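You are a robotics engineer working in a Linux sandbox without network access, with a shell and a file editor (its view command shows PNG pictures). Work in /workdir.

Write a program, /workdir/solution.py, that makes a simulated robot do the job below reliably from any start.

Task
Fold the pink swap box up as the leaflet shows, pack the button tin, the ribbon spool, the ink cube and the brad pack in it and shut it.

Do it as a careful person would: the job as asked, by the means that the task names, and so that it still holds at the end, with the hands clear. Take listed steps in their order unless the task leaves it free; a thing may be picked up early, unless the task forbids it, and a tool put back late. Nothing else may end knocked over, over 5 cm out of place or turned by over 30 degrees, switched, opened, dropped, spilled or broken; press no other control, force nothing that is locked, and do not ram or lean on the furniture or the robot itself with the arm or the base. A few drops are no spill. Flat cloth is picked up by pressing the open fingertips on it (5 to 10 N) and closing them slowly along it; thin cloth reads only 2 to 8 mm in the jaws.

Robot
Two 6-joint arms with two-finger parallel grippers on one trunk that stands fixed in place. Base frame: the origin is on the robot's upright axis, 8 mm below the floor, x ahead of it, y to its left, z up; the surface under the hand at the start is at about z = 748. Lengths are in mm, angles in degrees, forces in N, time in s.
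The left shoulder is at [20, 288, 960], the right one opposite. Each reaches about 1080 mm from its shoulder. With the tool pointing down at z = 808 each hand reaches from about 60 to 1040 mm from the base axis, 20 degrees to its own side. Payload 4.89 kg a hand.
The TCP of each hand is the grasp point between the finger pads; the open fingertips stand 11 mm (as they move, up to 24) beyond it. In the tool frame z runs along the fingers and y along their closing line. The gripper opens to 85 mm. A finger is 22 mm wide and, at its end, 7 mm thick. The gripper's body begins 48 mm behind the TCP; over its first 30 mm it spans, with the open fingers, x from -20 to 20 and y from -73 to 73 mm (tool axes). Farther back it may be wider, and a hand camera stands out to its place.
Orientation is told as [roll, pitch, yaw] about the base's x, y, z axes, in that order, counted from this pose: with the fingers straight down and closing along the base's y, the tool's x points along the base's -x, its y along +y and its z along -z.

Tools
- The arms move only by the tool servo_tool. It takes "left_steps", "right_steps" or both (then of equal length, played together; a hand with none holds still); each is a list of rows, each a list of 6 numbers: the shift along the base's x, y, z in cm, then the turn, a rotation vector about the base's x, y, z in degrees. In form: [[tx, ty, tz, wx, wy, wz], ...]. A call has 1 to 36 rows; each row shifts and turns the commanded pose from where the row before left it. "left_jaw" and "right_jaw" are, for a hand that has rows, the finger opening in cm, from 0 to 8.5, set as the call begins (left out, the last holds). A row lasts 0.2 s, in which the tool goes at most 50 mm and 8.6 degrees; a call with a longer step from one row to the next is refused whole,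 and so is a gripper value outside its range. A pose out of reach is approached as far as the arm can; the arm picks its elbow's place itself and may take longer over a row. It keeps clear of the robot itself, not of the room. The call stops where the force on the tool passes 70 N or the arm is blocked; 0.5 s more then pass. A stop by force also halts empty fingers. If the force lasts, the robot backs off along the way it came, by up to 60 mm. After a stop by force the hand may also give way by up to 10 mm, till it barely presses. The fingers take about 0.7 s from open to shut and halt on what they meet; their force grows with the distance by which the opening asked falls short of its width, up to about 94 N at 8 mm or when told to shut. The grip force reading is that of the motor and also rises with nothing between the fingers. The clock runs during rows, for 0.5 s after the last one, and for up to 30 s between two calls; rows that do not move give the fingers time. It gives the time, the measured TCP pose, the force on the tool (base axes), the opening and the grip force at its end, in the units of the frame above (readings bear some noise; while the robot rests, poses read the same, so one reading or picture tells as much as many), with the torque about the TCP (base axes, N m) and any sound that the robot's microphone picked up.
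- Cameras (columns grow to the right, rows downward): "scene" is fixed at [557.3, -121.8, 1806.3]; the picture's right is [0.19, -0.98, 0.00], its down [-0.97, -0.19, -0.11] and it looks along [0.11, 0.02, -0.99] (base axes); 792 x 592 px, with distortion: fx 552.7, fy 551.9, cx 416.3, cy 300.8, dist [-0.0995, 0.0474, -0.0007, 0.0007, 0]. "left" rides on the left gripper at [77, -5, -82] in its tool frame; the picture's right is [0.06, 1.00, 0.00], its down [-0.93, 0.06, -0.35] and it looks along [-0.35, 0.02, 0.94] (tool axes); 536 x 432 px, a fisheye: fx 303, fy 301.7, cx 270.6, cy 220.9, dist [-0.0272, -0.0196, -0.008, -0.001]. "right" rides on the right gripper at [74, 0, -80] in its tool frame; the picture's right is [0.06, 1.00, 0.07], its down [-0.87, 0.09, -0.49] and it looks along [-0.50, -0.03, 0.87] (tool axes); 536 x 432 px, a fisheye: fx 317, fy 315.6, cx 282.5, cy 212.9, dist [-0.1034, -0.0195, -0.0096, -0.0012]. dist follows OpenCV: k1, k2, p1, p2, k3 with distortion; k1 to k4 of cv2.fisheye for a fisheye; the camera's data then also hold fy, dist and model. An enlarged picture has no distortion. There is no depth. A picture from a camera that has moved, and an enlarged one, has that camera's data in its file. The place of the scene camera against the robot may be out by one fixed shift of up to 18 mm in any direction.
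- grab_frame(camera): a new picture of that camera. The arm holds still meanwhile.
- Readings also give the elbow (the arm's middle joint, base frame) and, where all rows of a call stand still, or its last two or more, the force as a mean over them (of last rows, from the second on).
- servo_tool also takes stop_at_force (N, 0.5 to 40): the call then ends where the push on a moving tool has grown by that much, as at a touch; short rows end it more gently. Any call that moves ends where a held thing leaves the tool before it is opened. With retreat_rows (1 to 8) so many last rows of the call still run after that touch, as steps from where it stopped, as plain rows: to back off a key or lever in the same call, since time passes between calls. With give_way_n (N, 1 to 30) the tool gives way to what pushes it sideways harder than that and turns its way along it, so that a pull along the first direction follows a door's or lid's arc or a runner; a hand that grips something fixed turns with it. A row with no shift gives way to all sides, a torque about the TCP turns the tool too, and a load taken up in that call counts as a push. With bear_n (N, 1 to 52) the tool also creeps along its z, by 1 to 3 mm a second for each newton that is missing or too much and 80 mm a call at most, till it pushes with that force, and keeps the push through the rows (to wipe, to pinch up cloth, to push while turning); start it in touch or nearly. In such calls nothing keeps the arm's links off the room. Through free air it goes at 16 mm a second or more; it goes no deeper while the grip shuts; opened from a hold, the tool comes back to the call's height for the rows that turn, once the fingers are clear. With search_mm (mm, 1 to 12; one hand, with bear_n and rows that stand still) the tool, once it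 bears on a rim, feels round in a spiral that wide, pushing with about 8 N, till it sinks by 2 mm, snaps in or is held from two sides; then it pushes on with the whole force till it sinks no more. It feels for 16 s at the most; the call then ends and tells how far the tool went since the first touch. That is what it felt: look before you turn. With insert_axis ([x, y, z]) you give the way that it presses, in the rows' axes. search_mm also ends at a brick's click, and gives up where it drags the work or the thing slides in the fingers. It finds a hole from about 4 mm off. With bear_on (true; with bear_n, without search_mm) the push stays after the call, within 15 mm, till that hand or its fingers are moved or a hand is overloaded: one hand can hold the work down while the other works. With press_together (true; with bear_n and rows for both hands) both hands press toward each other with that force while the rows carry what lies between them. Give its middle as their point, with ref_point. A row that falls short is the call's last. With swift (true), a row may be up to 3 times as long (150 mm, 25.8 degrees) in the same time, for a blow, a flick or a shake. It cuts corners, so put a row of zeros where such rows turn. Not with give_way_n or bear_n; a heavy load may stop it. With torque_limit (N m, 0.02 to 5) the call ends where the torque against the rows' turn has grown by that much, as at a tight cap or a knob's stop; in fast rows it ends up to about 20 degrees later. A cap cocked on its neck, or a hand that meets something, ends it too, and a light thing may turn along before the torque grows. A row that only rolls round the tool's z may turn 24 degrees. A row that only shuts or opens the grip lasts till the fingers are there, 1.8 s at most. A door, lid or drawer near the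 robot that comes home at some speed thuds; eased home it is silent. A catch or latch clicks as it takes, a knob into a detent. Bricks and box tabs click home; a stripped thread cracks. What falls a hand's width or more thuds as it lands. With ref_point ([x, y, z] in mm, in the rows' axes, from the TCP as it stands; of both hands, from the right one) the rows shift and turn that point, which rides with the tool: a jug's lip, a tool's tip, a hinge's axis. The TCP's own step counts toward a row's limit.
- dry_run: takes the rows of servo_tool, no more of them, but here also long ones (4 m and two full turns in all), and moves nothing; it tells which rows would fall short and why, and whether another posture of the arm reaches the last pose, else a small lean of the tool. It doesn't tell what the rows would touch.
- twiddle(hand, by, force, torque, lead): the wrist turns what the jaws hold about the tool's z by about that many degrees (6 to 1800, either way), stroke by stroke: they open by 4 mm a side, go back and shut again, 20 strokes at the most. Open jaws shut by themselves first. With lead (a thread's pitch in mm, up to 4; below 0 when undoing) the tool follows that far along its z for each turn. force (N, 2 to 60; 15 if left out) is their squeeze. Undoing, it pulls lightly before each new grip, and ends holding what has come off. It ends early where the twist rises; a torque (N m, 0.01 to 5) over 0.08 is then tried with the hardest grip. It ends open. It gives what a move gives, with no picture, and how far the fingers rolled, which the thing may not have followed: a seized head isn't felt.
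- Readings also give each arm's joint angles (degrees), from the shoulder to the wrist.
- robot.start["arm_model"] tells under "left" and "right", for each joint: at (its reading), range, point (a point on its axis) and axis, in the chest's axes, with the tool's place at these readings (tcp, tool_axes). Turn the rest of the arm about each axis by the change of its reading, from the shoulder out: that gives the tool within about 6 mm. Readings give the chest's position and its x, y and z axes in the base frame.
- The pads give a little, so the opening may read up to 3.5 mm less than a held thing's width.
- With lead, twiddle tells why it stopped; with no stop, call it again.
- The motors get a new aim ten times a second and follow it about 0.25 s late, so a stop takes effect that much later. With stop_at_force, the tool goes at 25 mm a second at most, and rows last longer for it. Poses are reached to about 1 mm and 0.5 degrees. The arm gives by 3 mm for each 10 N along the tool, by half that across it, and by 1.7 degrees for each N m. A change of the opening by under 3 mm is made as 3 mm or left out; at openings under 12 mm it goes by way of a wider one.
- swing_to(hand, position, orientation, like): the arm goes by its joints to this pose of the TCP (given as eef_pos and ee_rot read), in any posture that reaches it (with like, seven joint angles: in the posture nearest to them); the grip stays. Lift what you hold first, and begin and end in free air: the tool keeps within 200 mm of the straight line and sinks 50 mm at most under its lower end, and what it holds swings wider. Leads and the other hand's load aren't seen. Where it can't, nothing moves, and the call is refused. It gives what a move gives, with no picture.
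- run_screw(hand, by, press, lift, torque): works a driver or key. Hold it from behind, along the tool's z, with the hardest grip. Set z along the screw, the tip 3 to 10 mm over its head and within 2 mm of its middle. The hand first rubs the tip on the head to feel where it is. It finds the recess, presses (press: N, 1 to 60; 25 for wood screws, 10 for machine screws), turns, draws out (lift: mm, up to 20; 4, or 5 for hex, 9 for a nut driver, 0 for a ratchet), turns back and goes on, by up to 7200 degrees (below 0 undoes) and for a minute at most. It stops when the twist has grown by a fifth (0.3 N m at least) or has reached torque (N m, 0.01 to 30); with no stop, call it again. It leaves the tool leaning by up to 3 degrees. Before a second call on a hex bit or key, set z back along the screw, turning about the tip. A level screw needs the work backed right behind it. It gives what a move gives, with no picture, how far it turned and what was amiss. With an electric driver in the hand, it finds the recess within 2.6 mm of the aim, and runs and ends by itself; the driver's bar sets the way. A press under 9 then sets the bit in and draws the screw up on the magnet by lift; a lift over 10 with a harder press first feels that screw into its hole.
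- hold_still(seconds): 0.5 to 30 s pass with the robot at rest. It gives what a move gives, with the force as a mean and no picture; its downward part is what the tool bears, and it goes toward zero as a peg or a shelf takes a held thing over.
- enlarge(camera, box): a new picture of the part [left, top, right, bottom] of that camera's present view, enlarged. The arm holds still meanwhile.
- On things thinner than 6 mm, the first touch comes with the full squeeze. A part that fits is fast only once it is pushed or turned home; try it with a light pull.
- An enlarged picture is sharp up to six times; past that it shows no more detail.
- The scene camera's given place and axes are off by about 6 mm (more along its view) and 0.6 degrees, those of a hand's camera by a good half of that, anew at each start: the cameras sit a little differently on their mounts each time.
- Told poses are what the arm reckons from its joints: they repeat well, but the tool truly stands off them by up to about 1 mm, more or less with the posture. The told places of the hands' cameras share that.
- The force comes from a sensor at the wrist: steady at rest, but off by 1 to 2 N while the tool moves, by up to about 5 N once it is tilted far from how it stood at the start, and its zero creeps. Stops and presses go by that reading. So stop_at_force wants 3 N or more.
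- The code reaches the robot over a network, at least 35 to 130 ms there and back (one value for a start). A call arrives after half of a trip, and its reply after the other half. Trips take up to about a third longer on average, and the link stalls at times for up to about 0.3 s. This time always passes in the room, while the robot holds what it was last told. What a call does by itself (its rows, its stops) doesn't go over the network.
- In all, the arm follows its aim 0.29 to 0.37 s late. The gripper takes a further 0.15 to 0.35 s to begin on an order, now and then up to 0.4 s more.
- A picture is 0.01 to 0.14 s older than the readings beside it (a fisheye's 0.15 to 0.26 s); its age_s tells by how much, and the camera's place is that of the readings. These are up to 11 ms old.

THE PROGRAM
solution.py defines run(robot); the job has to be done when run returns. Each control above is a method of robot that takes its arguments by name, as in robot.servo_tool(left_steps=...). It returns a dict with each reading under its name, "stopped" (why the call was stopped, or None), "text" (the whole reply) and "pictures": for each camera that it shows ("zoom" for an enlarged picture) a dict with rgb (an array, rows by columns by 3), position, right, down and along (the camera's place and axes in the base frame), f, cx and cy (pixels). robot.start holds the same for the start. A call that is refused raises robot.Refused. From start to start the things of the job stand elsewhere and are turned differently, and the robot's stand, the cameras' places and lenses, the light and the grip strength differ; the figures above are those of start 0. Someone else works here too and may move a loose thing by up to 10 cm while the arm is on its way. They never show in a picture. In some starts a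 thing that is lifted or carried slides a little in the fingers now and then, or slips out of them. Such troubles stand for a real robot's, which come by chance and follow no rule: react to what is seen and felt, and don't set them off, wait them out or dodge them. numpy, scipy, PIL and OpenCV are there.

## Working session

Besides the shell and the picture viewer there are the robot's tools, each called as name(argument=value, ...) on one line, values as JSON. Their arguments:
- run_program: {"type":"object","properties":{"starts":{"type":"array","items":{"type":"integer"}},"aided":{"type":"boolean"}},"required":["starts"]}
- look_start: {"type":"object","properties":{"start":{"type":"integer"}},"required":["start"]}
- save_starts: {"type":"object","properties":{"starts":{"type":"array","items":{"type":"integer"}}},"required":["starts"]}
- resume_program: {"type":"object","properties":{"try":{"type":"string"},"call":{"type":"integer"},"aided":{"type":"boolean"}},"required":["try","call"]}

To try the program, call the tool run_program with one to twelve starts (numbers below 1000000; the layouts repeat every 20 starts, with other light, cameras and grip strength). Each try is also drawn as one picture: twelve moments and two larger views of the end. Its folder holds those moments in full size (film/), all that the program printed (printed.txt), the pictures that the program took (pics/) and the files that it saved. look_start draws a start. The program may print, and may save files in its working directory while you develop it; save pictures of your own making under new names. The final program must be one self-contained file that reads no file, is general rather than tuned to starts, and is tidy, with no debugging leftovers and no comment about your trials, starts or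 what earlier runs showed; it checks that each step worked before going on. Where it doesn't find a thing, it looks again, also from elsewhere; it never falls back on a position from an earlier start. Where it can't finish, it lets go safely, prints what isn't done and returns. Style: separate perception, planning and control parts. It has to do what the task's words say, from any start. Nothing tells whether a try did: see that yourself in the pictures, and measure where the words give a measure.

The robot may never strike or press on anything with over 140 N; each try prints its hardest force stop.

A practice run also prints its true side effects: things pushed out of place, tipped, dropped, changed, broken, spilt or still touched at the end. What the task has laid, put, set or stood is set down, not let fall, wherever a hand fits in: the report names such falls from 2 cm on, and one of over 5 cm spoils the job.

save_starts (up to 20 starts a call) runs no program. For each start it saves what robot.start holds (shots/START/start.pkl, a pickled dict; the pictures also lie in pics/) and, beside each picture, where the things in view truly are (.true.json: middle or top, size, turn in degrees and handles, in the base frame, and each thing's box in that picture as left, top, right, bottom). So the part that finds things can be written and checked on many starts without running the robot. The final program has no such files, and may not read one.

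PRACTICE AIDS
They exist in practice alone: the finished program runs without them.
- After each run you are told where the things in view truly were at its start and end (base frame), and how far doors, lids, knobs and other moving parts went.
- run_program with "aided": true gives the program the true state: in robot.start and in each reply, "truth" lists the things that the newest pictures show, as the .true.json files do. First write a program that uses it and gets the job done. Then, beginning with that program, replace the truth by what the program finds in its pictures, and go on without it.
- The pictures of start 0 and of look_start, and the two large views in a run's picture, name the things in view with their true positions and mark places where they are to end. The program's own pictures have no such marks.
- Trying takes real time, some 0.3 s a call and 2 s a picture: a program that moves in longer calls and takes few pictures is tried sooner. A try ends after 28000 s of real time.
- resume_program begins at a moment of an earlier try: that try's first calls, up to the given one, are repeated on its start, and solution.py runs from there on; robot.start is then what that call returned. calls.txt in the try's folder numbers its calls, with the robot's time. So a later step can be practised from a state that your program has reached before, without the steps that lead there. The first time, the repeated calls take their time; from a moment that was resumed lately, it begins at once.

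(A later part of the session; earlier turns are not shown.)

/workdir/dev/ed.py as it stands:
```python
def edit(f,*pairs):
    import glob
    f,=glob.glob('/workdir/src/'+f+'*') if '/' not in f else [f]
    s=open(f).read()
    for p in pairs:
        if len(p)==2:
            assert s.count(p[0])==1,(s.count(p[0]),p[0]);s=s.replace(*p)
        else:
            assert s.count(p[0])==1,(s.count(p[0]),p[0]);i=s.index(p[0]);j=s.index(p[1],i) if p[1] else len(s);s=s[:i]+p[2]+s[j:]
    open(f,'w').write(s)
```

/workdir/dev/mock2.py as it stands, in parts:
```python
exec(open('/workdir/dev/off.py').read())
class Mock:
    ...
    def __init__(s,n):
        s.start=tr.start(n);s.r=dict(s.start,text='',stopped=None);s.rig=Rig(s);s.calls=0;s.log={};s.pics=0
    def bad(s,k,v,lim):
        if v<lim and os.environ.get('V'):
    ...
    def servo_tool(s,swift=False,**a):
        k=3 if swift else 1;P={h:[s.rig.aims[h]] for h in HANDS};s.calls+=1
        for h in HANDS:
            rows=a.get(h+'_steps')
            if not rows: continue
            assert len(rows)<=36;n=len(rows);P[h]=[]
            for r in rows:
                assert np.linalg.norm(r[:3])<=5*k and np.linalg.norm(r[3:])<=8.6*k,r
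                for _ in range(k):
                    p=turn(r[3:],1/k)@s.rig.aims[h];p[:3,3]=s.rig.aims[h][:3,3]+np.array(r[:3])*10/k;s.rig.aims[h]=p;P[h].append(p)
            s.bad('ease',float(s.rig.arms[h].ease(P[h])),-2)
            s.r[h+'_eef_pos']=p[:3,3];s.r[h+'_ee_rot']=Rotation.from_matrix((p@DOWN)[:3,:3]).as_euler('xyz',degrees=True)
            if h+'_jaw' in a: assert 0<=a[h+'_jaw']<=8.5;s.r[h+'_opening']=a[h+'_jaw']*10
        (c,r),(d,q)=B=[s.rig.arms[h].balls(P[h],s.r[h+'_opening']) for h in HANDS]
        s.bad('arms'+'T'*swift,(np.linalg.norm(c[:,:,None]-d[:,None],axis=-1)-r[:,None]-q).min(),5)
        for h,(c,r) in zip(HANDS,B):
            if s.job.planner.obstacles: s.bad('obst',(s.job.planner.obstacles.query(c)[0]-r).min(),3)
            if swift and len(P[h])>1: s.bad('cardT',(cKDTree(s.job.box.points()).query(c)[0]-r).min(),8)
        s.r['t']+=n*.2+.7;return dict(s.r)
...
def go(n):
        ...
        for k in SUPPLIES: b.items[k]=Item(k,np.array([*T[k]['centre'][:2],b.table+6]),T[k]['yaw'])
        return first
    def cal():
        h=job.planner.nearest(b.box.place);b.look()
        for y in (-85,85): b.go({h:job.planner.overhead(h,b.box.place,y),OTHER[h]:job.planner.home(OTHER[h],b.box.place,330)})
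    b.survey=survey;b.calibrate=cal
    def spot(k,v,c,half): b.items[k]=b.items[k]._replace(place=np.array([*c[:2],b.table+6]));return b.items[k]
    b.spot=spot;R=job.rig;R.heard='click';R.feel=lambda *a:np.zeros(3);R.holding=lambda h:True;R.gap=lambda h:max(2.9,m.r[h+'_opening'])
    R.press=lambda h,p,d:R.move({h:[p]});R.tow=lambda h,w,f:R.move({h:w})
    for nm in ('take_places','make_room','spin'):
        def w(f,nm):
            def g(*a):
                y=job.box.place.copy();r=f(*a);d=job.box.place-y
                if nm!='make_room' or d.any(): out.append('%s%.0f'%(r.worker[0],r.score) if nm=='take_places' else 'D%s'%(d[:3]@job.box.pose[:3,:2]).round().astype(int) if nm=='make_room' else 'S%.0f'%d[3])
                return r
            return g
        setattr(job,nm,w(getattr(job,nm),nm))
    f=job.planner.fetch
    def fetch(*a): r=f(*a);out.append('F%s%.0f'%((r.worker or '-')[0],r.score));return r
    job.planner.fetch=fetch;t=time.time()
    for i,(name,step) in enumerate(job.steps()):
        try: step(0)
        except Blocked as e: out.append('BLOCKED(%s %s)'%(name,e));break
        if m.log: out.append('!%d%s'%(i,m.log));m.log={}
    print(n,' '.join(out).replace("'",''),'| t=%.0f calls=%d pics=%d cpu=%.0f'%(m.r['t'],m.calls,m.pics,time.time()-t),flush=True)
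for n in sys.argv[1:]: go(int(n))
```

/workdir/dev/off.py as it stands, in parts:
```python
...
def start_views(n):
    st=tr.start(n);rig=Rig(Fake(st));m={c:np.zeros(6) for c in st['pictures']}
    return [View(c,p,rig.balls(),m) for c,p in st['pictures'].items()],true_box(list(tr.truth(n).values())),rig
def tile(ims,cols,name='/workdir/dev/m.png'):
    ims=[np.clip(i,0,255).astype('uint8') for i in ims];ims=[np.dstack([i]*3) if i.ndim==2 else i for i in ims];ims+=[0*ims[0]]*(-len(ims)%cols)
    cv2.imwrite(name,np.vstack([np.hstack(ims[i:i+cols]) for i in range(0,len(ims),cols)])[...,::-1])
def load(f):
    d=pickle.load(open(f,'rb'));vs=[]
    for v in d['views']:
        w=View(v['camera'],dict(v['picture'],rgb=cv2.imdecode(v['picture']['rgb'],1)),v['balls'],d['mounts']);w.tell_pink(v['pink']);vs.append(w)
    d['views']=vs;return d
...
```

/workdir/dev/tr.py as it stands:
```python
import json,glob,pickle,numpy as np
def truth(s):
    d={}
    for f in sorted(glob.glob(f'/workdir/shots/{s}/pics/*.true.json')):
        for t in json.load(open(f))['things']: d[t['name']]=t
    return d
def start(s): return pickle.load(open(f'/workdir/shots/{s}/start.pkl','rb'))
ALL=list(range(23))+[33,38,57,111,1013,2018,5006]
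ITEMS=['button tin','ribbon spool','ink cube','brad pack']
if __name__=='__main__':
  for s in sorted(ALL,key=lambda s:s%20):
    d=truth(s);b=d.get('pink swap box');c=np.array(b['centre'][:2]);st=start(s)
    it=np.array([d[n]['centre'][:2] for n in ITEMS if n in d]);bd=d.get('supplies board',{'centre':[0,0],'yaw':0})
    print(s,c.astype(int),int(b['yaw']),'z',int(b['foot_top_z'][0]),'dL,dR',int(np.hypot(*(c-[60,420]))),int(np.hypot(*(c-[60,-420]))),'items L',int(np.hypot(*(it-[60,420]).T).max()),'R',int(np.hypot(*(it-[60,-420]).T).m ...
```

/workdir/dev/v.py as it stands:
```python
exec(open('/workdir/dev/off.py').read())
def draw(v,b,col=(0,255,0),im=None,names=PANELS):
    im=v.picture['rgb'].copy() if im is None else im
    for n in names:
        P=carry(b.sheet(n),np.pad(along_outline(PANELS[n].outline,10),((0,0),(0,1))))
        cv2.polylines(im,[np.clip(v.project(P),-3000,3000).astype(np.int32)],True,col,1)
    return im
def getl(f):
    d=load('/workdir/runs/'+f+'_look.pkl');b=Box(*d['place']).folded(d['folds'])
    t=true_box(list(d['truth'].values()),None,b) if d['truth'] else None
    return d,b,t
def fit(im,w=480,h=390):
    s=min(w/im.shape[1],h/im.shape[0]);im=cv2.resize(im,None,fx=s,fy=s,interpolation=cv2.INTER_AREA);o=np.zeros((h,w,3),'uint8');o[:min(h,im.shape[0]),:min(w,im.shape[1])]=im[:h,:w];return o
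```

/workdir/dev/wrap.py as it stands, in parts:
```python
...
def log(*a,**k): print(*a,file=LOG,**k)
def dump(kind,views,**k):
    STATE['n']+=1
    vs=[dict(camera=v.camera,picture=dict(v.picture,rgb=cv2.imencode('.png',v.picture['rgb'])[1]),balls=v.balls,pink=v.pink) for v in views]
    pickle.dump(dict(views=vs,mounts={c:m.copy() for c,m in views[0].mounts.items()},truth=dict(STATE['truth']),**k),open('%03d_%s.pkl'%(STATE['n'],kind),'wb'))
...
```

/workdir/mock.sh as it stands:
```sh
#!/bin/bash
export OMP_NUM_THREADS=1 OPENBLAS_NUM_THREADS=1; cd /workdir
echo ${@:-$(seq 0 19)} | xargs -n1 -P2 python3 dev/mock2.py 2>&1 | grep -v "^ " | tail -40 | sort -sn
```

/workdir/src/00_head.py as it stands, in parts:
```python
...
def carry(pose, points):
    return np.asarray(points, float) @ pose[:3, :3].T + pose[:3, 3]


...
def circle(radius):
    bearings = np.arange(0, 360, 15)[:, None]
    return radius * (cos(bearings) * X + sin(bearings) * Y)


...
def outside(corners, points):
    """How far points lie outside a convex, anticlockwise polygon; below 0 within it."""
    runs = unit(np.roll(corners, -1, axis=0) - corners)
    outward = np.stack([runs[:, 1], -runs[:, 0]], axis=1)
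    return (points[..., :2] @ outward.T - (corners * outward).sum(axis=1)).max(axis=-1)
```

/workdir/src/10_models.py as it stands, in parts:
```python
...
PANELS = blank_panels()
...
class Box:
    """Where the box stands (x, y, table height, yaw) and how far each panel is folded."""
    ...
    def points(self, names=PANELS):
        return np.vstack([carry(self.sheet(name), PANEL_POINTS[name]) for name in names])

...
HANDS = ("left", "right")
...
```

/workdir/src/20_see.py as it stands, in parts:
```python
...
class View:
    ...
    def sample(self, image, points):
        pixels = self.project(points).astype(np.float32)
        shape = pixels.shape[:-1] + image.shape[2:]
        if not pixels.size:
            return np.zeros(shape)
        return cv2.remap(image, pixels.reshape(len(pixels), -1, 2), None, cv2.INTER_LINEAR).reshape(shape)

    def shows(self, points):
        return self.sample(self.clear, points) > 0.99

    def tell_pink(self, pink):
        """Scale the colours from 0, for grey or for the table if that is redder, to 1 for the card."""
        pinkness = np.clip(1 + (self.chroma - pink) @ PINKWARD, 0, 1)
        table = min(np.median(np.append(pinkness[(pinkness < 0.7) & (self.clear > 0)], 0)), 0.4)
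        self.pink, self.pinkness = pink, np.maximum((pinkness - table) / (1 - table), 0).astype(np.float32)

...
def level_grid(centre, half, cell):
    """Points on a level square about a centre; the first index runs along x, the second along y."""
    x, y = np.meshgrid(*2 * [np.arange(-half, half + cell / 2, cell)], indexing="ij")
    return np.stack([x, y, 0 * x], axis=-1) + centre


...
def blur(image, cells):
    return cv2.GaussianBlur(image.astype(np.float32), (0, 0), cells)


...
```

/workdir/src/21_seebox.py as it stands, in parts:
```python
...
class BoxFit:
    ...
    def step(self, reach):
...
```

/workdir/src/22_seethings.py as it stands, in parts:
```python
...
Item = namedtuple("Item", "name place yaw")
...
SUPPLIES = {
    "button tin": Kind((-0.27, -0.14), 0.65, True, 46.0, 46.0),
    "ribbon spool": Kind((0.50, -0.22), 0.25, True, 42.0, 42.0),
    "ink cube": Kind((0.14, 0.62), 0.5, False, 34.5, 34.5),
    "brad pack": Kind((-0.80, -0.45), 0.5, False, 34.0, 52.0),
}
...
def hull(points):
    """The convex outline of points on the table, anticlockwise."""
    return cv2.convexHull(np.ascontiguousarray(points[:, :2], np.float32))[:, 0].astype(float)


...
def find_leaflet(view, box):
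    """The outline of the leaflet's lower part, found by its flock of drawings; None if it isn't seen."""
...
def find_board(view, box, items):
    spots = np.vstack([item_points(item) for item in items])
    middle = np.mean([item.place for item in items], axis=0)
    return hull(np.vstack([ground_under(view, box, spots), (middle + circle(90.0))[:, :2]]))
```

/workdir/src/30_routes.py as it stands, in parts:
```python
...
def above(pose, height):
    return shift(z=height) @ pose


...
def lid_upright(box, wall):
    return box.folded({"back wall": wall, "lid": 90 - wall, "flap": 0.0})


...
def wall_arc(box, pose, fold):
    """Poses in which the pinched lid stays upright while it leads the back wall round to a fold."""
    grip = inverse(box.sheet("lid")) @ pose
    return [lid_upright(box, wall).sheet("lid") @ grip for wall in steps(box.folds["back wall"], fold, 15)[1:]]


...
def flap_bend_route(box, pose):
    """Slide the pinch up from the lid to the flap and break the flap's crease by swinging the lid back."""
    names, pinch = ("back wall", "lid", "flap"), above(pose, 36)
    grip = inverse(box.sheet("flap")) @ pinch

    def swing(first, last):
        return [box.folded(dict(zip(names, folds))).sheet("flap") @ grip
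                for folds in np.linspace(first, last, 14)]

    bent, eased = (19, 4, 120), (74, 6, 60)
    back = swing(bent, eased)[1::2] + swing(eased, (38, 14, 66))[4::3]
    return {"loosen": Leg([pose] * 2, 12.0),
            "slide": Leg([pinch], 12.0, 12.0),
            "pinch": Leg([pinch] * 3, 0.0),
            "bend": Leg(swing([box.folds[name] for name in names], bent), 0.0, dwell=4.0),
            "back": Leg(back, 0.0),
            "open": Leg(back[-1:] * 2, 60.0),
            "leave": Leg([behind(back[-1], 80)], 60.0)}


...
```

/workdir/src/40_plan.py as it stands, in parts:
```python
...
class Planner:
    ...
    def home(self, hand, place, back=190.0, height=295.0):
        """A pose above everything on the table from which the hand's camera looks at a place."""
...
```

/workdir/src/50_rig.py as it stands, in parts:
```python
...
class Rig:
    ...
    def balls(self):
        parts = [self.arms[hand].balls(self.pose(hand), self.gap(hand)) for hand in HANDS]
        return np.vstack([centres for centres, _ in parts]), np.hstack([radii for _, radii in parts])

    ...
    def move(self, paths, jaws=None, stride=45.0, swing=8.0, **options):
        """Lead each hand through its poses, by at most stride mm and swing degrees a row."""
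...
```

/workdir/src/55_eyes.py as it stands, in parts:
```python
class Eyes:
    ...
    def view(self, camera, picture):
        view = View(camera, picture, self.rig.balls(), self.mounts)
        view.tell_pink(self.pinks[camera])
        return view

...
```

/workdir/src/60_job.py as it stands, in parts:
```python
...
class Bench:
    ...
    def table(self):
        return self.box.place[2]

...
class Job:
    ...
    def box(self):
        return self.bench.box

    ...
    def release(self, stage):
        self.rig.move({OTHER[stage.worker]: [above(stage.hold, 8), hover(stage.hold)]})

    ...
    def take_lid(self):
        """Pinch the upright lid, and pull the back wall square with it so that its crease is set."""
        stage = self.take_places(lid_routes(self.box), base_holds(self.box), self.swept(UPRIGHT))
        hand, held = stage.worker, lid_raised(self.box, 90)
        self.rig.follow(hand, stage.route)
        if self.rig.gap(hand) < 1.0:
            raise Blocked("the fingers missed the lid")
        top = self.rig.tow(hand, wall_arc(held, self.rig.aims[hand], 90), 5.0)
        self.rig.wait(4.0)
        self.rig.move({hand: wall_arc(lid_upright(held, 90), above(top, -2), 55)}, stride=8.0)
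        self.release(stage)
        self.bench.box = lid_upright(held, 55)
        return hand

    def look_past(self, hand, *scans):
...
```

View /workdir/dev/m.png

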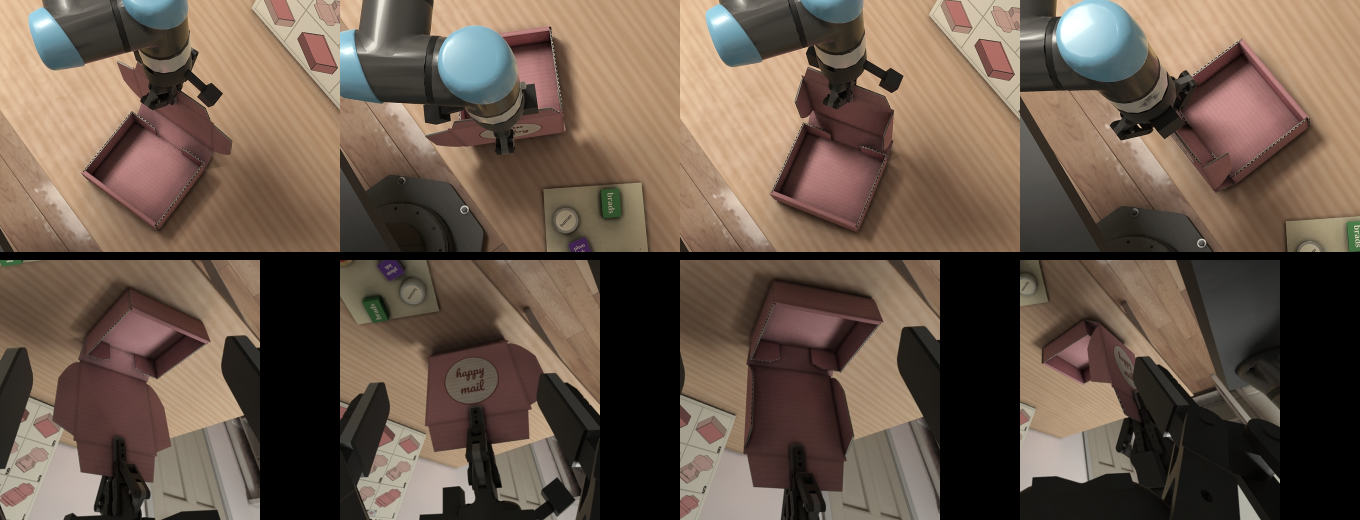

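```bash
cd /workdir && python3 - <<'E'
exec(open('dev/ed.py').read())
edit('60',
('''        """Pinch the upright lid, and pull the back wall square with it so that its crease is set."""
''','''        """Pinch the upright lid, and pull the back wall square with it so that its crease is set.

        The wall is then let back to where its springs balance, with its foot just off the table.
        """
'''),
('        self.rig.move({hand: wall_arc(lid_upright','        return hand\n','''        balance = 46 + held.folds["back wall"] / 4
        self.rig.move({hand: wall_arc(lid_upright(held, 90), above(top, 3), balance)}, stride=8.0)
        self.release(stage)
        self.bench.box = lid_upright(held, balance)
'''))
edit('30',('above(pose, 36)','above(pose, 33)'))
edit('dev/mock2.py',("s.pics=0\n","s.pics=0;s.sw=[]\n"),
("        for h,(c,r) in zip(HANDS,B):\n","        for h,(c,r) in zip(HANDS,B):\n            s.sw.append((s.stepname,h,swift,c.astype('f4'),r,s.job.box.place.copy(),dict(s.job.box.folds)))\n"),
("        try: step(0)\n","        m.stepname=name\n        try: step(0)\n"),
("    print(n,","    pickle.dump(dict(sw=m.sw,ground=job.planner.ground,outlines=job.planner.outlines),open('/tmp/sw%d.pkl'%n,'wb'))\n    print(n,"))
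E
time ./mock.sh | cut -c1-260
```

```text
Traceback (most recent call last):
ValueError: matmul: Input operand 1 does not have enough dimensions (has 0, gufunc core with signature (n?,k),(k,m?)->(n?,m?) requires 1)
Traceback (most recent call last):
ValueError: matmul: Input operand 1 does not have enough dimensions (has 0, gufunc core with signature (n?,k),(k,m?)->(n?,m?) requires 1)
Traceback (most recent call last):
ValueError: matmul: Input operand 1 does not have enough dimensions (has 0, gufunc core with signature (n?,k),(k,m?)->(n?,m?) requires 1)
Traceback (most recent call last):
ValueError: matmul: Input operand 1 does not have enough dimensions (has 0, gufunc core with signature (n?,k),(k,m?)->(n?,m?) requires 1)
Traceback (most recent call last):
ValueError: matmul: Input operand 1 does not have enough dimensions (has 0, gufunc core with signature (n?,k),(k,m?)->(n?,m?) requires 1)
Traceback (most recent call last):
ValueError: matmul: Input operand 1 does not have enough dimensions (has 0, gufunc core with signature (n?,k),(k,m?)->(n?,m?) requires 1)
Traceback (most recent call last):
ValueError: matmul: Input operand 1 does not have enough dimensions (has 0, gufunc core with signature (n?,k),(k,m?)->(n?,m?) requires 1)
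Traceback (most recent call last):
ValueError: matmul: Input operand 1 does not have enough dimensions (has 0, gufunc core with signature (n?,k),(k,m?)->(n?,m?) requires 1)
Traceback (most recent call last):
ValueError: matmul: Input operand 1 does not have enough dimensions (has 0, gufunc core with signature (n?,k),(k,m?)->(n?,m?) requires 1)
Traceback (most recent call last):
ValueError: matmul: Input operand 1 does not have enough dimensions (has 0, gufunc core with signature (n?,k),(k,m?)->(n?,m?) requires 1)
Traceback (most recent call last):
ValueError: matmul: Input operand 1 does not have enough dimensions (has 0, gufunc core with signature (n?,k),(k,m?)->(n?,m?) requires 1)
Traceback (most recent call last):
ValueError: matmul: Input operand 1 does not have enough dimensions (has 0, gufunc core with signature (n?,k),(k,m?)->(n?,m?) requires 1)
Traceback (most recent call last):
ValueError: matmul: Input operand 1 does not have enough dimensions (has 0, gufunc core with signature (n?,k),(k,m?)->(n?,m?) requires 1)
Traceback (most recent call last):
ValueError: matmul: Input operand 1 does not have enough dimensions (has 0, gufunc core with signature (n?,k),(k,m?)->(n?,m?) requires 1)
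Traceback (most recent call last):
ValueError: matmul: Input operand 1 does not have enough dimensions (has 0, gufunc core with signature (n?,k),(k,m?)->(n?,m?) requires 1)
Traceback (most recent call last):
ValueError: matmul: Input operand 1 does not have enough dimensions (has 0, gufunc core with signature (n?,k),(k,m?)->(n?,m?) requires 1)
Traceback (most recent call last):
ValueError: matmul: Input operand 1 does not have enough dimensions (has 0, gufunc core with signature (n?,k),(k,m?)->(n?,m?) requires 1)
Traceback (most recent call last):
ValueError: matmul: Input operand 1 does not have enough dimensions (has 0, gufunc core with signature (n?,k),(k,m?)->(n?,m?) requires 1)
Traceback (most recent call last):
ValueError: matmul: Input operand 1 does not have enough dimensions (has 0, gufunc core with signature (n?,k),(k,m?)->(n?,m?) requires 1)
Traceback (most recent call last):
ValueError: matmul: Input operand 1 does not have enough dimensions (has 0, gufunc core with signature (n?,k),(k,m?)->(n?,m?) requires 1)
real	3m49.110s
user	7m17.628s
sys	0m10.440s
```

```bash
cd /workdir && OMP_NUM_THREADS=1 python3 dev/mock2.py 0 2>&1 | tail -14
```

```text
    for n in sys.argv[1:]: go(int(n))
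                           ~~^^^^^^^^
  File "/workdir/dev/mock2.py", line 59, in go
    try: step(0)
         ~~~~^^^
  File "/workdir/src/60_job.py", line 325, in shape_lid
    hand = self.take_lid()
  File "/workdir/src/60_job.py", line 350, in take_lid
    self.rig.move({hand: wall_arc(lid_upright(held, 90), above(top, 3), balance)}, stride=8.0)
                                                         ~~~~~^^^^^^^^
  File "/workdir/src/30_routes.py", line 25, in above
    return shift(z=height) @ pose
           ~~~~~~~~~~~~~~~~^~~~~~
ValueError: matmul: Input operand 1 does not have enough dimensions (has 0, gufunc core with signature (n?,k),(k,m?)->(n?,m?) requires 1)
```

```bash
cd /workdir && sed -i 's/R.tow=lambda h,w,f:R.move({h:w})$/R.tow=lambda h,w,f:(R.move({h:w}),w[-1])[1]/' dev/mock2.py && grep -c 'w\[-1\]' dev/mock2.py && (time timeout 560 ./mock.sh | cut -c1-260)
```

```text
1
0 l37 r35 l37 l39 r39 l36 l39 r38 r37 r21 l38 l39 S45 S-135 S90 Fr40 Fr40 Fr39 Fr39 l36 | t=456 calls=206 pics=64 cpu=35
1 l37 l18 r39 l37 l37 l39 l36 l29 r36 r12 l38 l39 S15 S-135 S75 Fr39 Fr39 Fr39 Fr39 l36 | t=452 calls=206 pics=64 cpu=28
2 l37 r35 l37 l39 r39 l39 l38 r38 r37 r21 l38 l39 S30 S-135 S90 Fr39 Fr39 Fr39 Fr39 l36 | t=458 calls=206 pics=64 cpu=33
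3 l37 r35 l39 l39 r39 l39 l38 r38 r36 l19 D[-12 -46] l38 l38 S-165 S30 S-150 Fr39 Fr38 Fr39 Fr38 l29 | t=468 calls=213 pics=67 cpu=34
4 l37 r35 r39 l38 r39 l39 l38 r38 r37 r21 l38 l39 S45 S-150 S75 Fr39 Fr40 Fr39 Fr39 l36 | t=459 calls=206 pics=64 cpu=34
5 l37 r35 l39 l39 r7 l38 l38 r38 D[16 29] r36 r21 l38 l39 S30 S-60 S45 Fr39 Fr39 Fr39 Fr38 l35 | t=461 calls=213 pics=67 cpu=34
6 l37 D[-14  -5] r35 l39 l39 l38 r38 l39 r38 l37 l21 D[ 24 -24] r38 r39 S45 S-135 S-15 Fr39 Fr38 Fr39 Fr38 r14 | t=473 calls=220 pics=70 cpu=31
7 l37 r35 l37 l39 r39 l24 l38 r38 r37 r21 l38 l39 S15 S-105 S90 Fr39 Fr39 Fr39 Fr39 l36 | t=454 calls=206 pics=64 cpu=34
8 l37 D[-14  -5] r35 l39 l39 l37 r35 l39 r38 l37 l21 D[  5 -14] r38 r39 S45 S-135 S-75 Fr39 Fr40 Fr39 Fr39 l15 | t=471 calls=220 pics=70 cpu=31
9 l37 r35 l38 l39 r39 l39 l38 r38 r37 l21 D[ 22 -72] l37 l39 S-135 S150 S0 Fr38 Fr39 Fr38 Fr39 l30 | t=466 calls=213 pics=67 cpu=32
10 l37 l33 l39 l39 r38 r39 l39 r38 r36 l21 D[-16 -58] l38 l39 S-135 S150 S-285 Fr39 Fr39 Fr39 Fr38 l33 | t=478 calls=214 pics=67 cpu=33
11 l37 r34 l39 l39 l38 r38 l38 r38 l36 l21 r38 r39 S15 S-60 S75 Fr37 Fr36 Fr39 Fr34 r32 | t=459 calls=206 pics=64 cpu=26
12 l37 r35 l39 l39 r38 r39 l39 r38 l25 l21 D[ 56 -78] r34 r38 S90 S-195 S0 Fr30 Fr39 Fr39 Fr39 r36 | t=468 calls=213 pics=67 cpu=34
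13 l37 r35 r35 l39 r38 l39 l38 r38 D[49 23] l32 l21 D[ -2 -15] l37 l39 S-135 S105 S60 Fr39 Fr39 Fr39 Fr38 l36 | t=475 calls=220 pics=70 cpu=32
14 l37 r35 l39 l38 r37 r39 l39 r38 D[-16  83] r31 r14 D[ -1 -54] l38 l38 S45 S-45 S30 Fr31 Fr37 Fr29 Fr35 l35 | t=481 calls=220 pics=70 cpu=36
15 r37 l35 r39 l39 r38 l39 r38 l38 r37 r10 l38 l39 S0 S-150 S90 Fr40 Fr39 Fr39 Fr37 l34 | t=458 calls=206 pics=64 cpu=33
16 l37 l35 r39 l39 l38 l39 r38 l38 D[14 26] r36 r21 D[ 52 -62] l38 l39 S-15 S150 S-135 Fr39 Fr38 Fr39 Fr38 l36 | t=484 calls=220 pics=70 cpu=29
17 l35 D[-29 -69] l21 r39 l39 r39 l39 l36 l29 r36 r21 l38 l39 S-255 S120 S135 Fl37 Fl40 Fl39 Fl39 l36 | t=481 calls=213 pics=67 cpu=25
18 l22 D[  6 208] l35 l39 r39 l39 l39 r39 l38 l37 l10 r39 r39 S105 S-60 S-30 Fr39 Fr39 Fr39 Fr22 r36 | t=469 calls=213 pics=67 cpu=28
19 l37 r35 l39 r37 l38 r38 l39 r38 l37 l21 D[  -8 -117] r38 r39 S15 S-75 S-30 Fr39 Fr40 Fr39 Fr38 r23 | t=471 calls=213 pics=67 cpu=36
real	5m37.927s
user	10m43.014s
sys	0m14.712s
```

```bash
cd /workdir && cat > dev/plan_view.py <<'E'
exec(open('/workdir/dev/off.py').read())
ims=[];C=5.5
def px(P): P=np.asarray(P);return np.rint(np.stack([(1050-P[:,1])/C,(1400-P[:,0])/C],1)).astype(np.int32)
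for n in (list(map(int,sys.argv[1:])) or range(20)):
    V,t,rig=start_views(n);v=[x for x in V if x.camera=='scene'][0]
    x,y=np.meshgrid(np.arange(1400,-50,-C),np.arange(1050,-1050,-C),indexing='ij')
    im=np.clip(v.sample(v.rgb,np.stack([x,y,0*x+t.place[2]],-1))*1.25,0,255).astype('uint8').copy()
    D=pickle.load(open('/tmp/sw%d.pkl'%n,'rb'))
    for hh in HANDS:
        P=np.vstack([(c[:,:,None]+r[:,None,None]*circle(1.0)[::3]).reshape(-1,3) for s,h,sw,c,r,_,_ in D['sw'] if h==hh])
        cv2.polylines(im,[px(hull(P[:,:2]))],True,(0,255,255),1)
    for s,h,sw,c,r,pl,f in D['sw'][::20]+D['sw'][-1:]:
        cv2.polylines(im,[px(carry(Box(*pl).pose,np.pad(PANELS['base'].outline,((0,0),(0,1)))))],True,(255,255,0),1)
    cv2.polylines(im,[px(D['ground'])],True,(0,255,0),1)
    cv2.putText(im,str(n),(5,20),0,0.7,(255,255,255),2);ims.append(im)
tile(ims,4)
E
python3 dev/plan_view.py
```

```text
(no output)
```

View /workdir/dev/m.png

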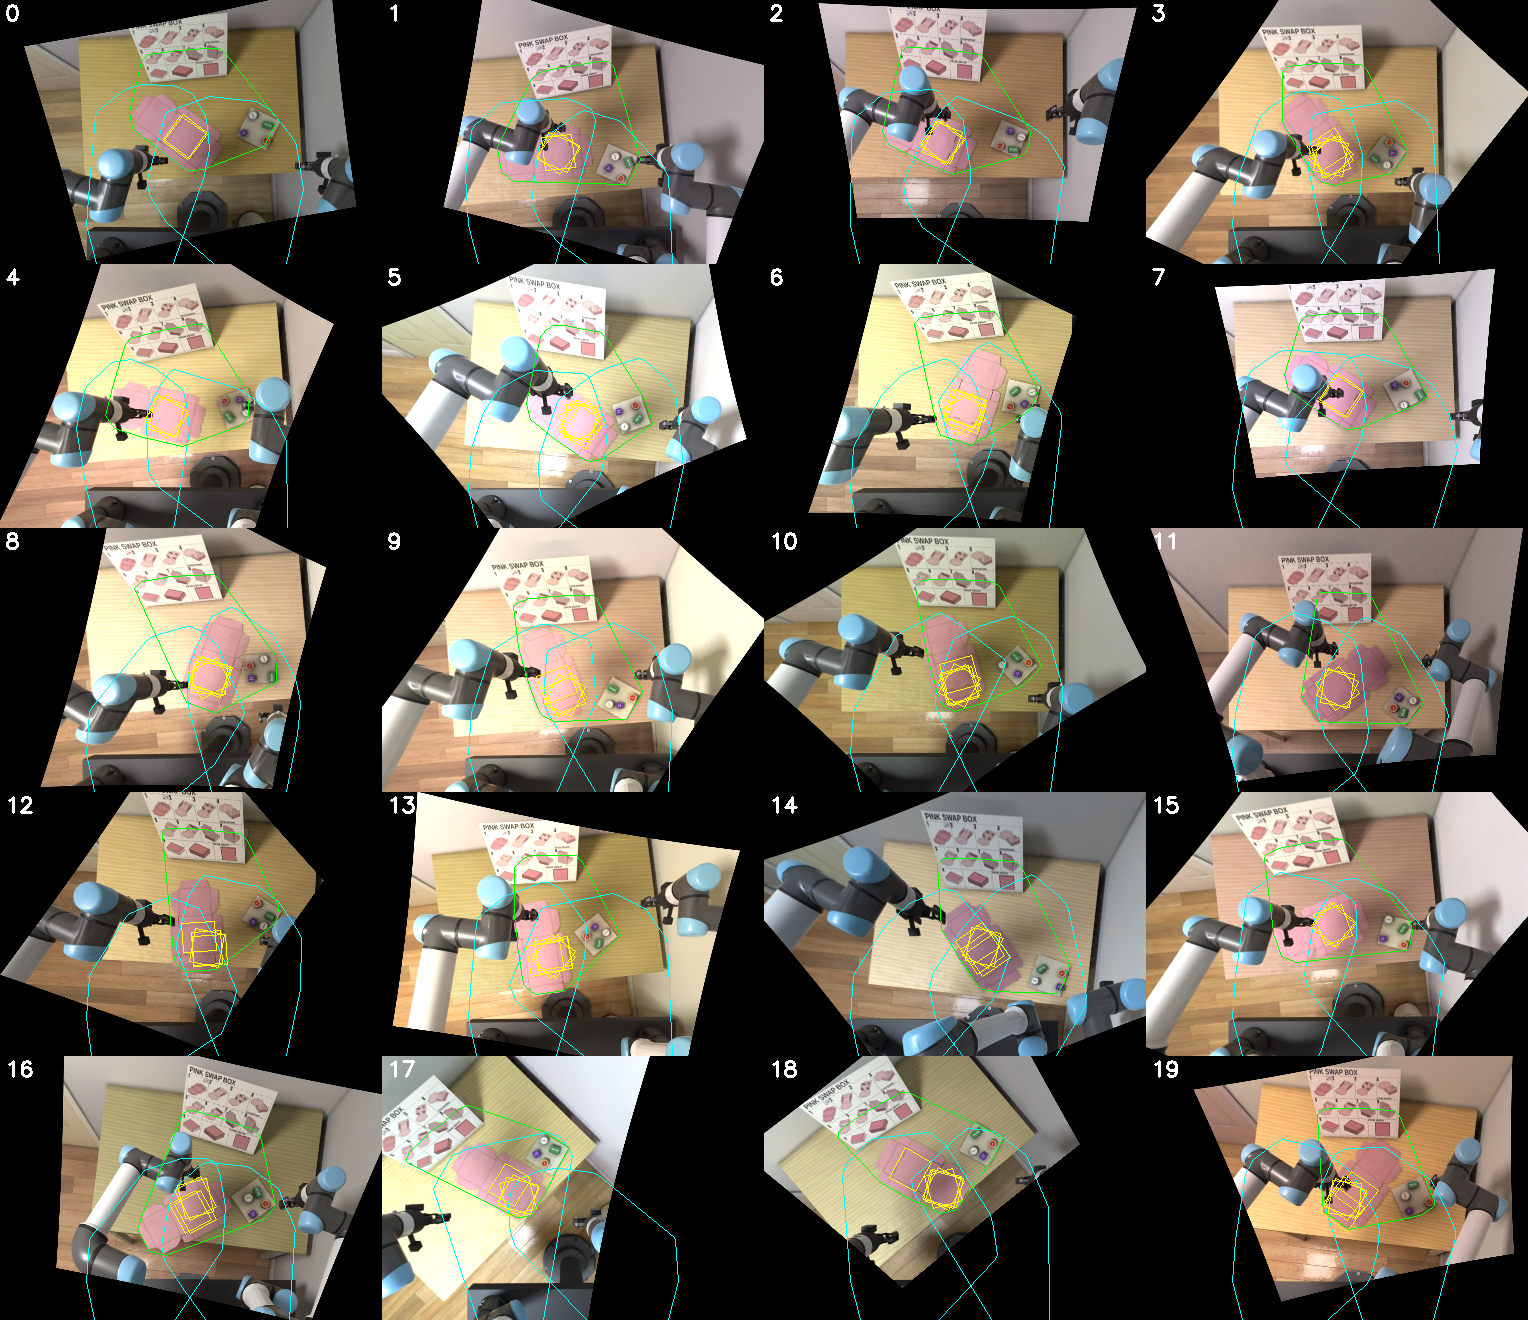

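```bash
cd /workdir && grep -n "STOP@" runs/052_start25/log.txt | cut -c1-250; head -c 600 runs/052_start25/calls.txt; cat dev/tr.py; sed -n 60,122p src/22_seethings.py; python3 - <<'E'
import json,glob
f=glob.glob('/workdir/shots/25/**/*scene*.true.json',recursive=True)[0]
d=json.load(open(f));d=d if isinstance(d,list) else d.get('things',d)
print([x['name'] for x in d if 'swap' not in x['name']])
E
```

```text
52:  STOP@238 stopped in row 3 (right hand): the arm was blocked (forearm on something outside); the commanded pose is now the measured one []
1 2.9 s servo_tool
2 3.1 s grab_frame
3 7.4 s grab_frame
4 9.8 s servo_tool
5 9.9 s enlarge
6 10.1 s enlarge
7 10.3 s enlarge
8 12.4 s servo_tool
9 14.8 s servo_tool
10 16.4 s servo_tool
11 18.2 s servo_tool
12 18.4 s enlarge
13 18.5 s enlarge
14 18.7 s enlarge
15 21.2 s servo_tool
16 21.3 s grab_frame
17 24.5 s servo_tool
18 24.7 s grab_frame
19 31.3 s servo_tool
20 31.5 s grab_frame
21 31.6 s grab_frame
22 34.1 s servo_tool
23 35.5 s servo_tool
24 37.1 s servo_tool
25 38.3 s servo_tool
26 40.1 s servo_tool
27 42.3 s servo_tool
28 44.7 s servo_tool
29 46.0 s servo_tool
30 48.8 s servo_tool
31import json,glob,pickle,numpy as np
def truth(s):
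    d={}
    for f in sorted(glob.glob(f'/workdir/shots/{s}/pics/*.true.json')):
        for t in json.load(open(f))['things']: d[t['name']]=t
    return d
def start(s): return pickle.load(open(f'/workdir/shots/{s}/start.pkl','rb'))
ALL=list(range(23))+[33,38,57,111,1013,2018,5006]
ITEMS=['button tin','ribbon spool','ink cube','brad pack']
if __name__=='__main__':
  for s in sorted(ALL,key=lambda s:s%20):
    d=truth(s);b=d.get('pink swap box');c=np.array(b['centre'][:2]);st=start(s)
    it=np.array([d[n]['centre'][:2] for n in ITEMS if n in d]);bd=d.get('supplies board',{'centre':[0,0],'yaw':0})
    print(s,c.astype(int),int(b['yaw']),'z',int(b['foot_top_z'][0]),'dL,dR',int(np.hypot(*(c-[60,420]))),int(np.hypot(*(c-[60,-420]))),'items L',int(np.hypot(*(it-[60,420]).T).max()),'R',int(np.hypot(*(it-[60,-420]).T).min()),int(np.hypot(*(it-[60,-420]).T).max()),'board',[int(v) for v in bd['centre'][:2]],int(bd['yaw']),'cam',np.array(st['pictures']['scene']['position']).astype(int))
def item_points(item):
    """Points round a supply's top edge."""
    kind = SUPPLIES[item.name]
    square = along_outline([(1, 1, 0), (-1, 1, 0), (-1, -1, 0), (1, -1, 0)], 0.3)
    rim = (circle(1.0) if kind.round else square) * (kind.length / 2, kind.width / 2, 0)
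    return carry(shift(*item.place) @ turn(Z, item.yaw), rim + ITEM_HEIGHT * Z)


def hull(points):
    """The convex outline of points on the table, anticlockwise."""
    return cv2.convexHull(np.ascontiguousarray(points[:, :2], np.float32))[:, 0].astype(float)


def ground_under(view, box, spots, reach=65.0):
    """The outline of the plain surface on which some spots are seen."""
    grid = level_grid((*spots.mean(axis=0)[:2], box.place[2]), 330, 3.0)
    around = carry(box.pose, circle(1.0) * (220, 320, 0) + 70 * Y)
    wood = np.median(view.sample(view.rgb, around)[view.shows(around)], axis=0)
    rgb, seen, away = blur(view.sample(view.rgb, grid), 1.0), view.shows(grid), outside(hull(spots), grid)
    looks = np.dstack([chroma(rgb), 0.15 * np.log(rgb[..., 1] + 6)])
    near = looks[seen & (away < 8)]
    ground = np.median(near[near[:, 2] > np.median(near[:, 2])], axis=0)
    table = np.append(chroma(wood), 0.15 * np.log(wood[1] + 6))
    like = np.linalg.norm(looks - ground, axis=-1) < 0.8 * np.linalg.norm(looks - table, axis=-1)
    like = ndimage.binary_closing(like & seen & (away < reach), iterations=2)
    parts = ndimage.label(ndimage.binary_opening(like, iterations=3) | (away < 8))[0]
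    return hull(grid[parts == parts[peak(-away)]])


def drawings(view, box, level):
    """The pink patches that have pale paper all round them, each as points on the table's plane."""
    grid = level_grid(box.place[:3], 660, 3.0)
    card = cKDTree(view.cast(box.points(), box.place[2]))
    pinkness = view.sample(view.pinkness, grid) * view.shows(grid)
    light = view.sample(view.rgb, grid)[..., 1]
    parts = ndimage.label(ndimage.binary_opening(ndimage.binary_closing(pinkness > level)))[0]
    areas = np.bincount(parts.ravel())
    for label in np.flatnonzero((areas > 140) & (areas < 1660)):
        patch = parts == label
        ring = ndimage.binary_dilation(patch, iterations=5) & ~ndimage.binary_dilation(patch, iterations=2)
        on_paper = np.median(pinkness[ring]) < 0.38 and np.median(light[ring]) > 1.25 * np.median(light[patch])
        if on_paper and card.query(grid[patch].mean(axis=0))[0] > 20:
            yield grid[patch]


def find_leaflet(view, box):
    """The outline of the leaflet's lower part, found by its flock of drawings; None if it isn't seen."""
    for level in (0.7, 0.45):
        patches = list(drawings(view, box, level))
        middles = np.reshape([patch.mean(axis=0) for patch in patches], (-1, 3))
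        linked = np.linalg.matrix_power(np.linalg.norm(middles - middles[:, None], axis=-1) < 175, 6)
        flock = max((np.vstack(list(itertools.compress(patches, row))) for row in linked), key=len, default=[])
        if len(flock) > 850:
            return ground_under(view, box, flock)
    return None


def find_board(view, box, items):
    spots = np.vstack([item_points(item) for item in items])
    middle = np.mean([item.place for item in items], axis=0)
    return hull(np.vstack([ground_under(view, box, spots), (middle + circle(90.0))[:, :2]]))


['button tin', 'ribbon spool', 'ink cube', 'brad pack', 'supplies board']
```

```bash
cd /workdir && cat > dev/t1.py <<'E'
exec(open('/workdir/dev/v.py').read())
C=2.5
def px(P): P=np.asarray(P);return np.rint(np.stack([(100-P[:,1])/C,(1400-P[:,0])/C],1)).astype(np.int32)
def top(n):
    V,t,rig=start_views(n);v=[x for x in V if x.camera=='scene'][0]
    x,y=np.meshgrid(np.arange(1400,-250,-C),np.arange(100,-950,-C),indexing='ij')
    im=np.clip(v.sample(v.rgb,np.stack([x,y,0*x+t.place[2]],-1)),0,255).astype('uint8').copy()
    for c,r in zip(*rig.arms['right'].balls(rig.pose('right'),85)): cv2.circle(im,tuple(map(int,px([c])[0])),int(r/C),(0,255,0))
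    return im,V,rig
im,V,rig=top(25)
d,b,t=getl('052_start25/022');P=Planner(rig.arms)
pose=P.home('right',b.place,530,295+67);print(pose[:3,3])
c,r=rig.arms['right'].balls(pose,85)
for k in np.argsort(c[:,1]-r)[:4]: print(k,c[k],r[k])
for cc,rr in zip(c,r): cv2.circle(im,tuple(map(int,px([cc])[0])),int(rr/C),(255,0,0))
im2,V2,_=top(16)
R=[fit([v for v in W if v.camera=='right'][0].picture['rgb'],420,330) for W in (V,V2)]
tile([im,im2,np.vstack(R)],3)
E
python3 dev/t1.py; sed -n 45,56p runs/052_start25/log.txt | cut -c1-200
```

```text
[ 366.8 -563.6 1110.7]
8 [ 333.6 -657.1 1179.4] 26.0
16 [ 343.4 -629.5 1371.5] 42.0
15 [ 346.  -622.2 1342.6] 42.0
22 [ 162.1 -621.8 1360.9] 42.0
 room [ 0. 30.] spin 45 [ 0. 30.] l: [0 0 0]   dwell 8N 8N f=8 lw=5 l=33 r: [ 1  0 -3]  
  L22 moved [ 6. -6.  0.] 0.80 bw=50 f=-9(-11) lw=-1 rw=-8(-8)
 room [ 0. 15.] spin 0 [ 0. 15.] l: [ 0 -1  0]   dwell 29N 30N f=11 lw=113 l=36 rw=0 bw=42 r: [ 1  0 -3]  
  L23 None None None

  L24 None None None

  STOP@238 stopped in row 3 (right hand): the arm was blocked (forearm on something outside); the commanded pose is now the measured one []
 BLOCKED stopped in row 3 (right hand): the arm was blocked (forearm on something outside); the commanded pose is now the measured one

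  L25 moved [  5. -59.   9.] 0.91 bw=24 l=21 f=3 lw=66 rw=-1
```

View /workdir/dev/m.png

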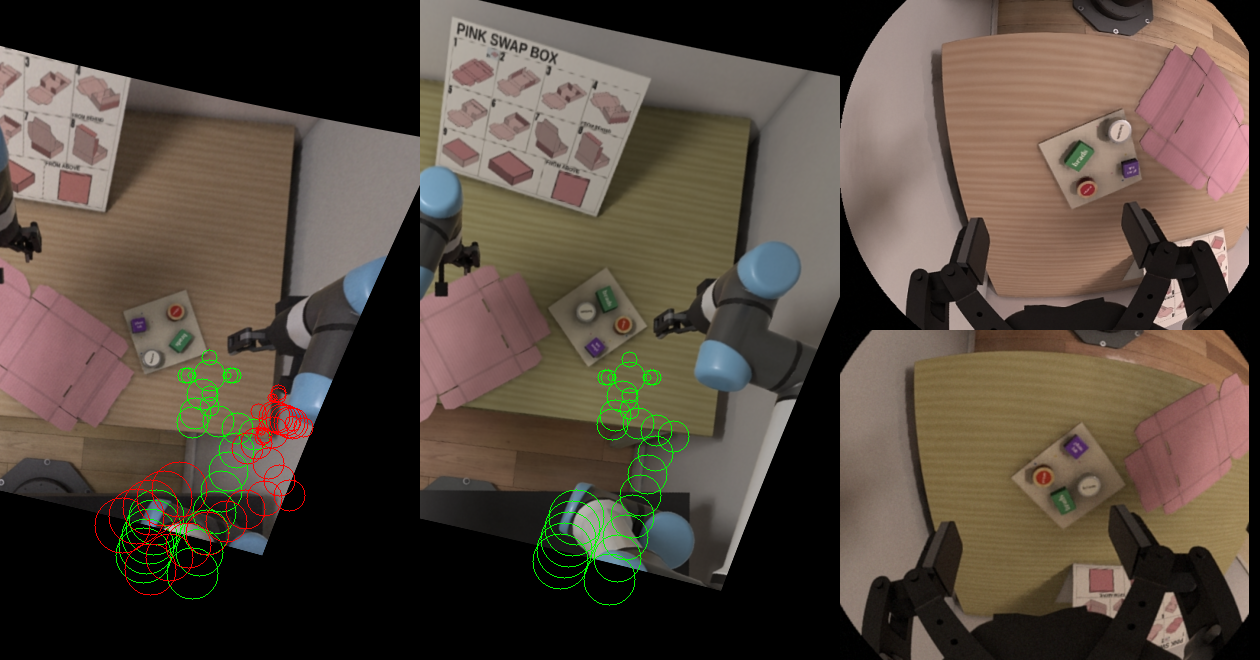

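```bash
cd /workdir && python3 - <<'E'
exec(open('dev/ed.py').read())
edit('22',('''(middle + circle(90.0))[:, :2]]))

''','''(middle + circle(90.0))[:, :2]]))


def find_table(view, box, outlines):
    """The outline of the table between the things on it; the flat box may overhang its edge."""
    grid = level_grid(box.place[:3], 600, 4.0)
    sure, spread = (outside(hull(np.vstack([*outlines, box.points(names)[:, :2]])), grid) < 0
                    for names in (["base"], PANELS))
    slope = np.gradient(np.log(blur(view.sample(view.rgb, grid), 2.0) + 6), axis=(0, 1))
    plain = (np.hypot(*slope).max(axis=-1) < 0.02) & (view.sample(view.pinkness, grid) < 0.6)
    parts = ndimage.label(ndimage.binary_opening(plain & view.shows(grid), iterations=3))[0]
    top = np.isin(parts, np.flatnonzero(np.bincount(parts[sure])[1:] > 60) + 1)
    return hull(grid[spread & (outside(hull(grid[top | sure]), grid) < 8)])

'''))
E
cat > dev/t1.py <<'E'
exec(open('/workdir/dev/off.py').read())
S=pickle.load(open('/workdir/dev/scenes.pkl','rb'));print(type(S),len(S));k=list(S)[0];print(k if not isinstance(k,(tuple,list)) else [type(x) for x in k], [type(x) for x in S[k]] if isinstance(S,dict) else '')
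print(list(S) if isinstance(S,dict) else [x[0] for x in S])
E
python3 dev/t1.py
```

```text
<class 'list'> 58
[<class 'str'>, <class '__main__.View'>, <class '__main__.Box'>] 
['0', '1', '2', '3', '4', '5', '6', '7', '8', '9', '10', '11', '12', '13', '14', '15', '16', '17', '18', '19', '20', '21', '22', '23', '24', '25', '26', '27', '28', '29', '30', '31', '32', '33', '34', '35', '36', '37', '38', '39', '54', '57', '58', '77', '78', '97', '111', '1013', '2018', '5006', '040_13', '040_9', '045_34', '045_37', '045_38', '045_9', '051_34', '051_38']
```

```bash
cd /workdir && cat > dev/t_table.py <<'E'
exec(open('/workdir/dev/off.py').read())
S=pickle.load(open('/workdir/dev/scenes.pkl','rb'));ims=[];C=6.0
for name,v,b in S:
    n=int(name.split('_')[-1]);v.tell_pink(v.pink);L=find_leaflet(v,b)
    if L is None: print(name,'no leaflet');continue
    T=tr.truth(n);items=[Item(k,np.array([*T[k]['centre'][:2],b.place[2]+6]),T[k]['yaw']) for k in SUPPLIES if k in T]
    B=find_board(v,b,items);G=find_table(v,b,[L,B]);old=hull(np.vstack([L,B,b.points()[:,:2]]))
    print(name,'%d/%d'%(cv2.contourArea(L.astype('f4'))/1000,outside(G,old).max()),end=' | ')
    if n%20 in (5,8,9,12,16,17,18,19) and len(ims)<24:
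        c=b.place[:3]+(80,-60,0)
        px=lambda P:np.rint(np.stack([(c[1]+600-P[:,1])/C,(c[0]+510-P[:,0])/C],1)).astype(np.int32)
        x,y=np.meshgrid(np.arange(510,-510,-C),np.arange(600,-600,-C),indexing='ij')
        im=np.clip(v.sample(v.rgb,np.stack([x,y,0*x],-1)+c),0,255).astype('uint8').copy()
        cv2.polylines(im,[px(old)],True,(255,0,0),1);cv2.polylines(im,[px(G)],True,(0,255,0),1);cv2.putText(im,name,(3,14),0,0.5,(255,255,255),1);ims.append(im)
tile(ims,6)
E
python3 dev/t_table.py
```

```text
0 60/2 | 1 58/3 | 2 69/177 | 3 60/78 | 4 62/3 | 5 50/139 | 6 62/43 | 7 62/4 | 8 63/86 | 9 60/24 | 10 63/10 | 11 41/97 | 12 65/94 | 13 44/91 | 14 67/51 | 15 61/2 | 16 66/238 | 17 63/17 | 18 63/34 | 19 78/3 | 20 75/141 | 21 58/3 | 22 59/66 | 23 60/85 | 24 104/2 | 25 no leaflet
26 62/95 | 27 60/4 | 28 61/70 | 29 58/52 | 30 62/2 | 31 62/50 | 32 65/7 | 33 63/94 | 34 62/81 | 35 64/5 | 36 69/93 | 37 70/20 | 38 61/121 | 39 67/4 | 54 61/77 | 57 69/23 | 58 63/127 | 77 67/23 | 78 63/78 | 97 66/78 | 111 no leaflet
1013 66/51 | 2018 63/36 | 5006 65/64 | 040_13 112/119 | 040_9 60/3 | 045_34 61/3 | 045_37 70/20 | 045_38 61/31 | 045_9 60/3 | 051_34 61/3 | 051_38 61/31 | 
```

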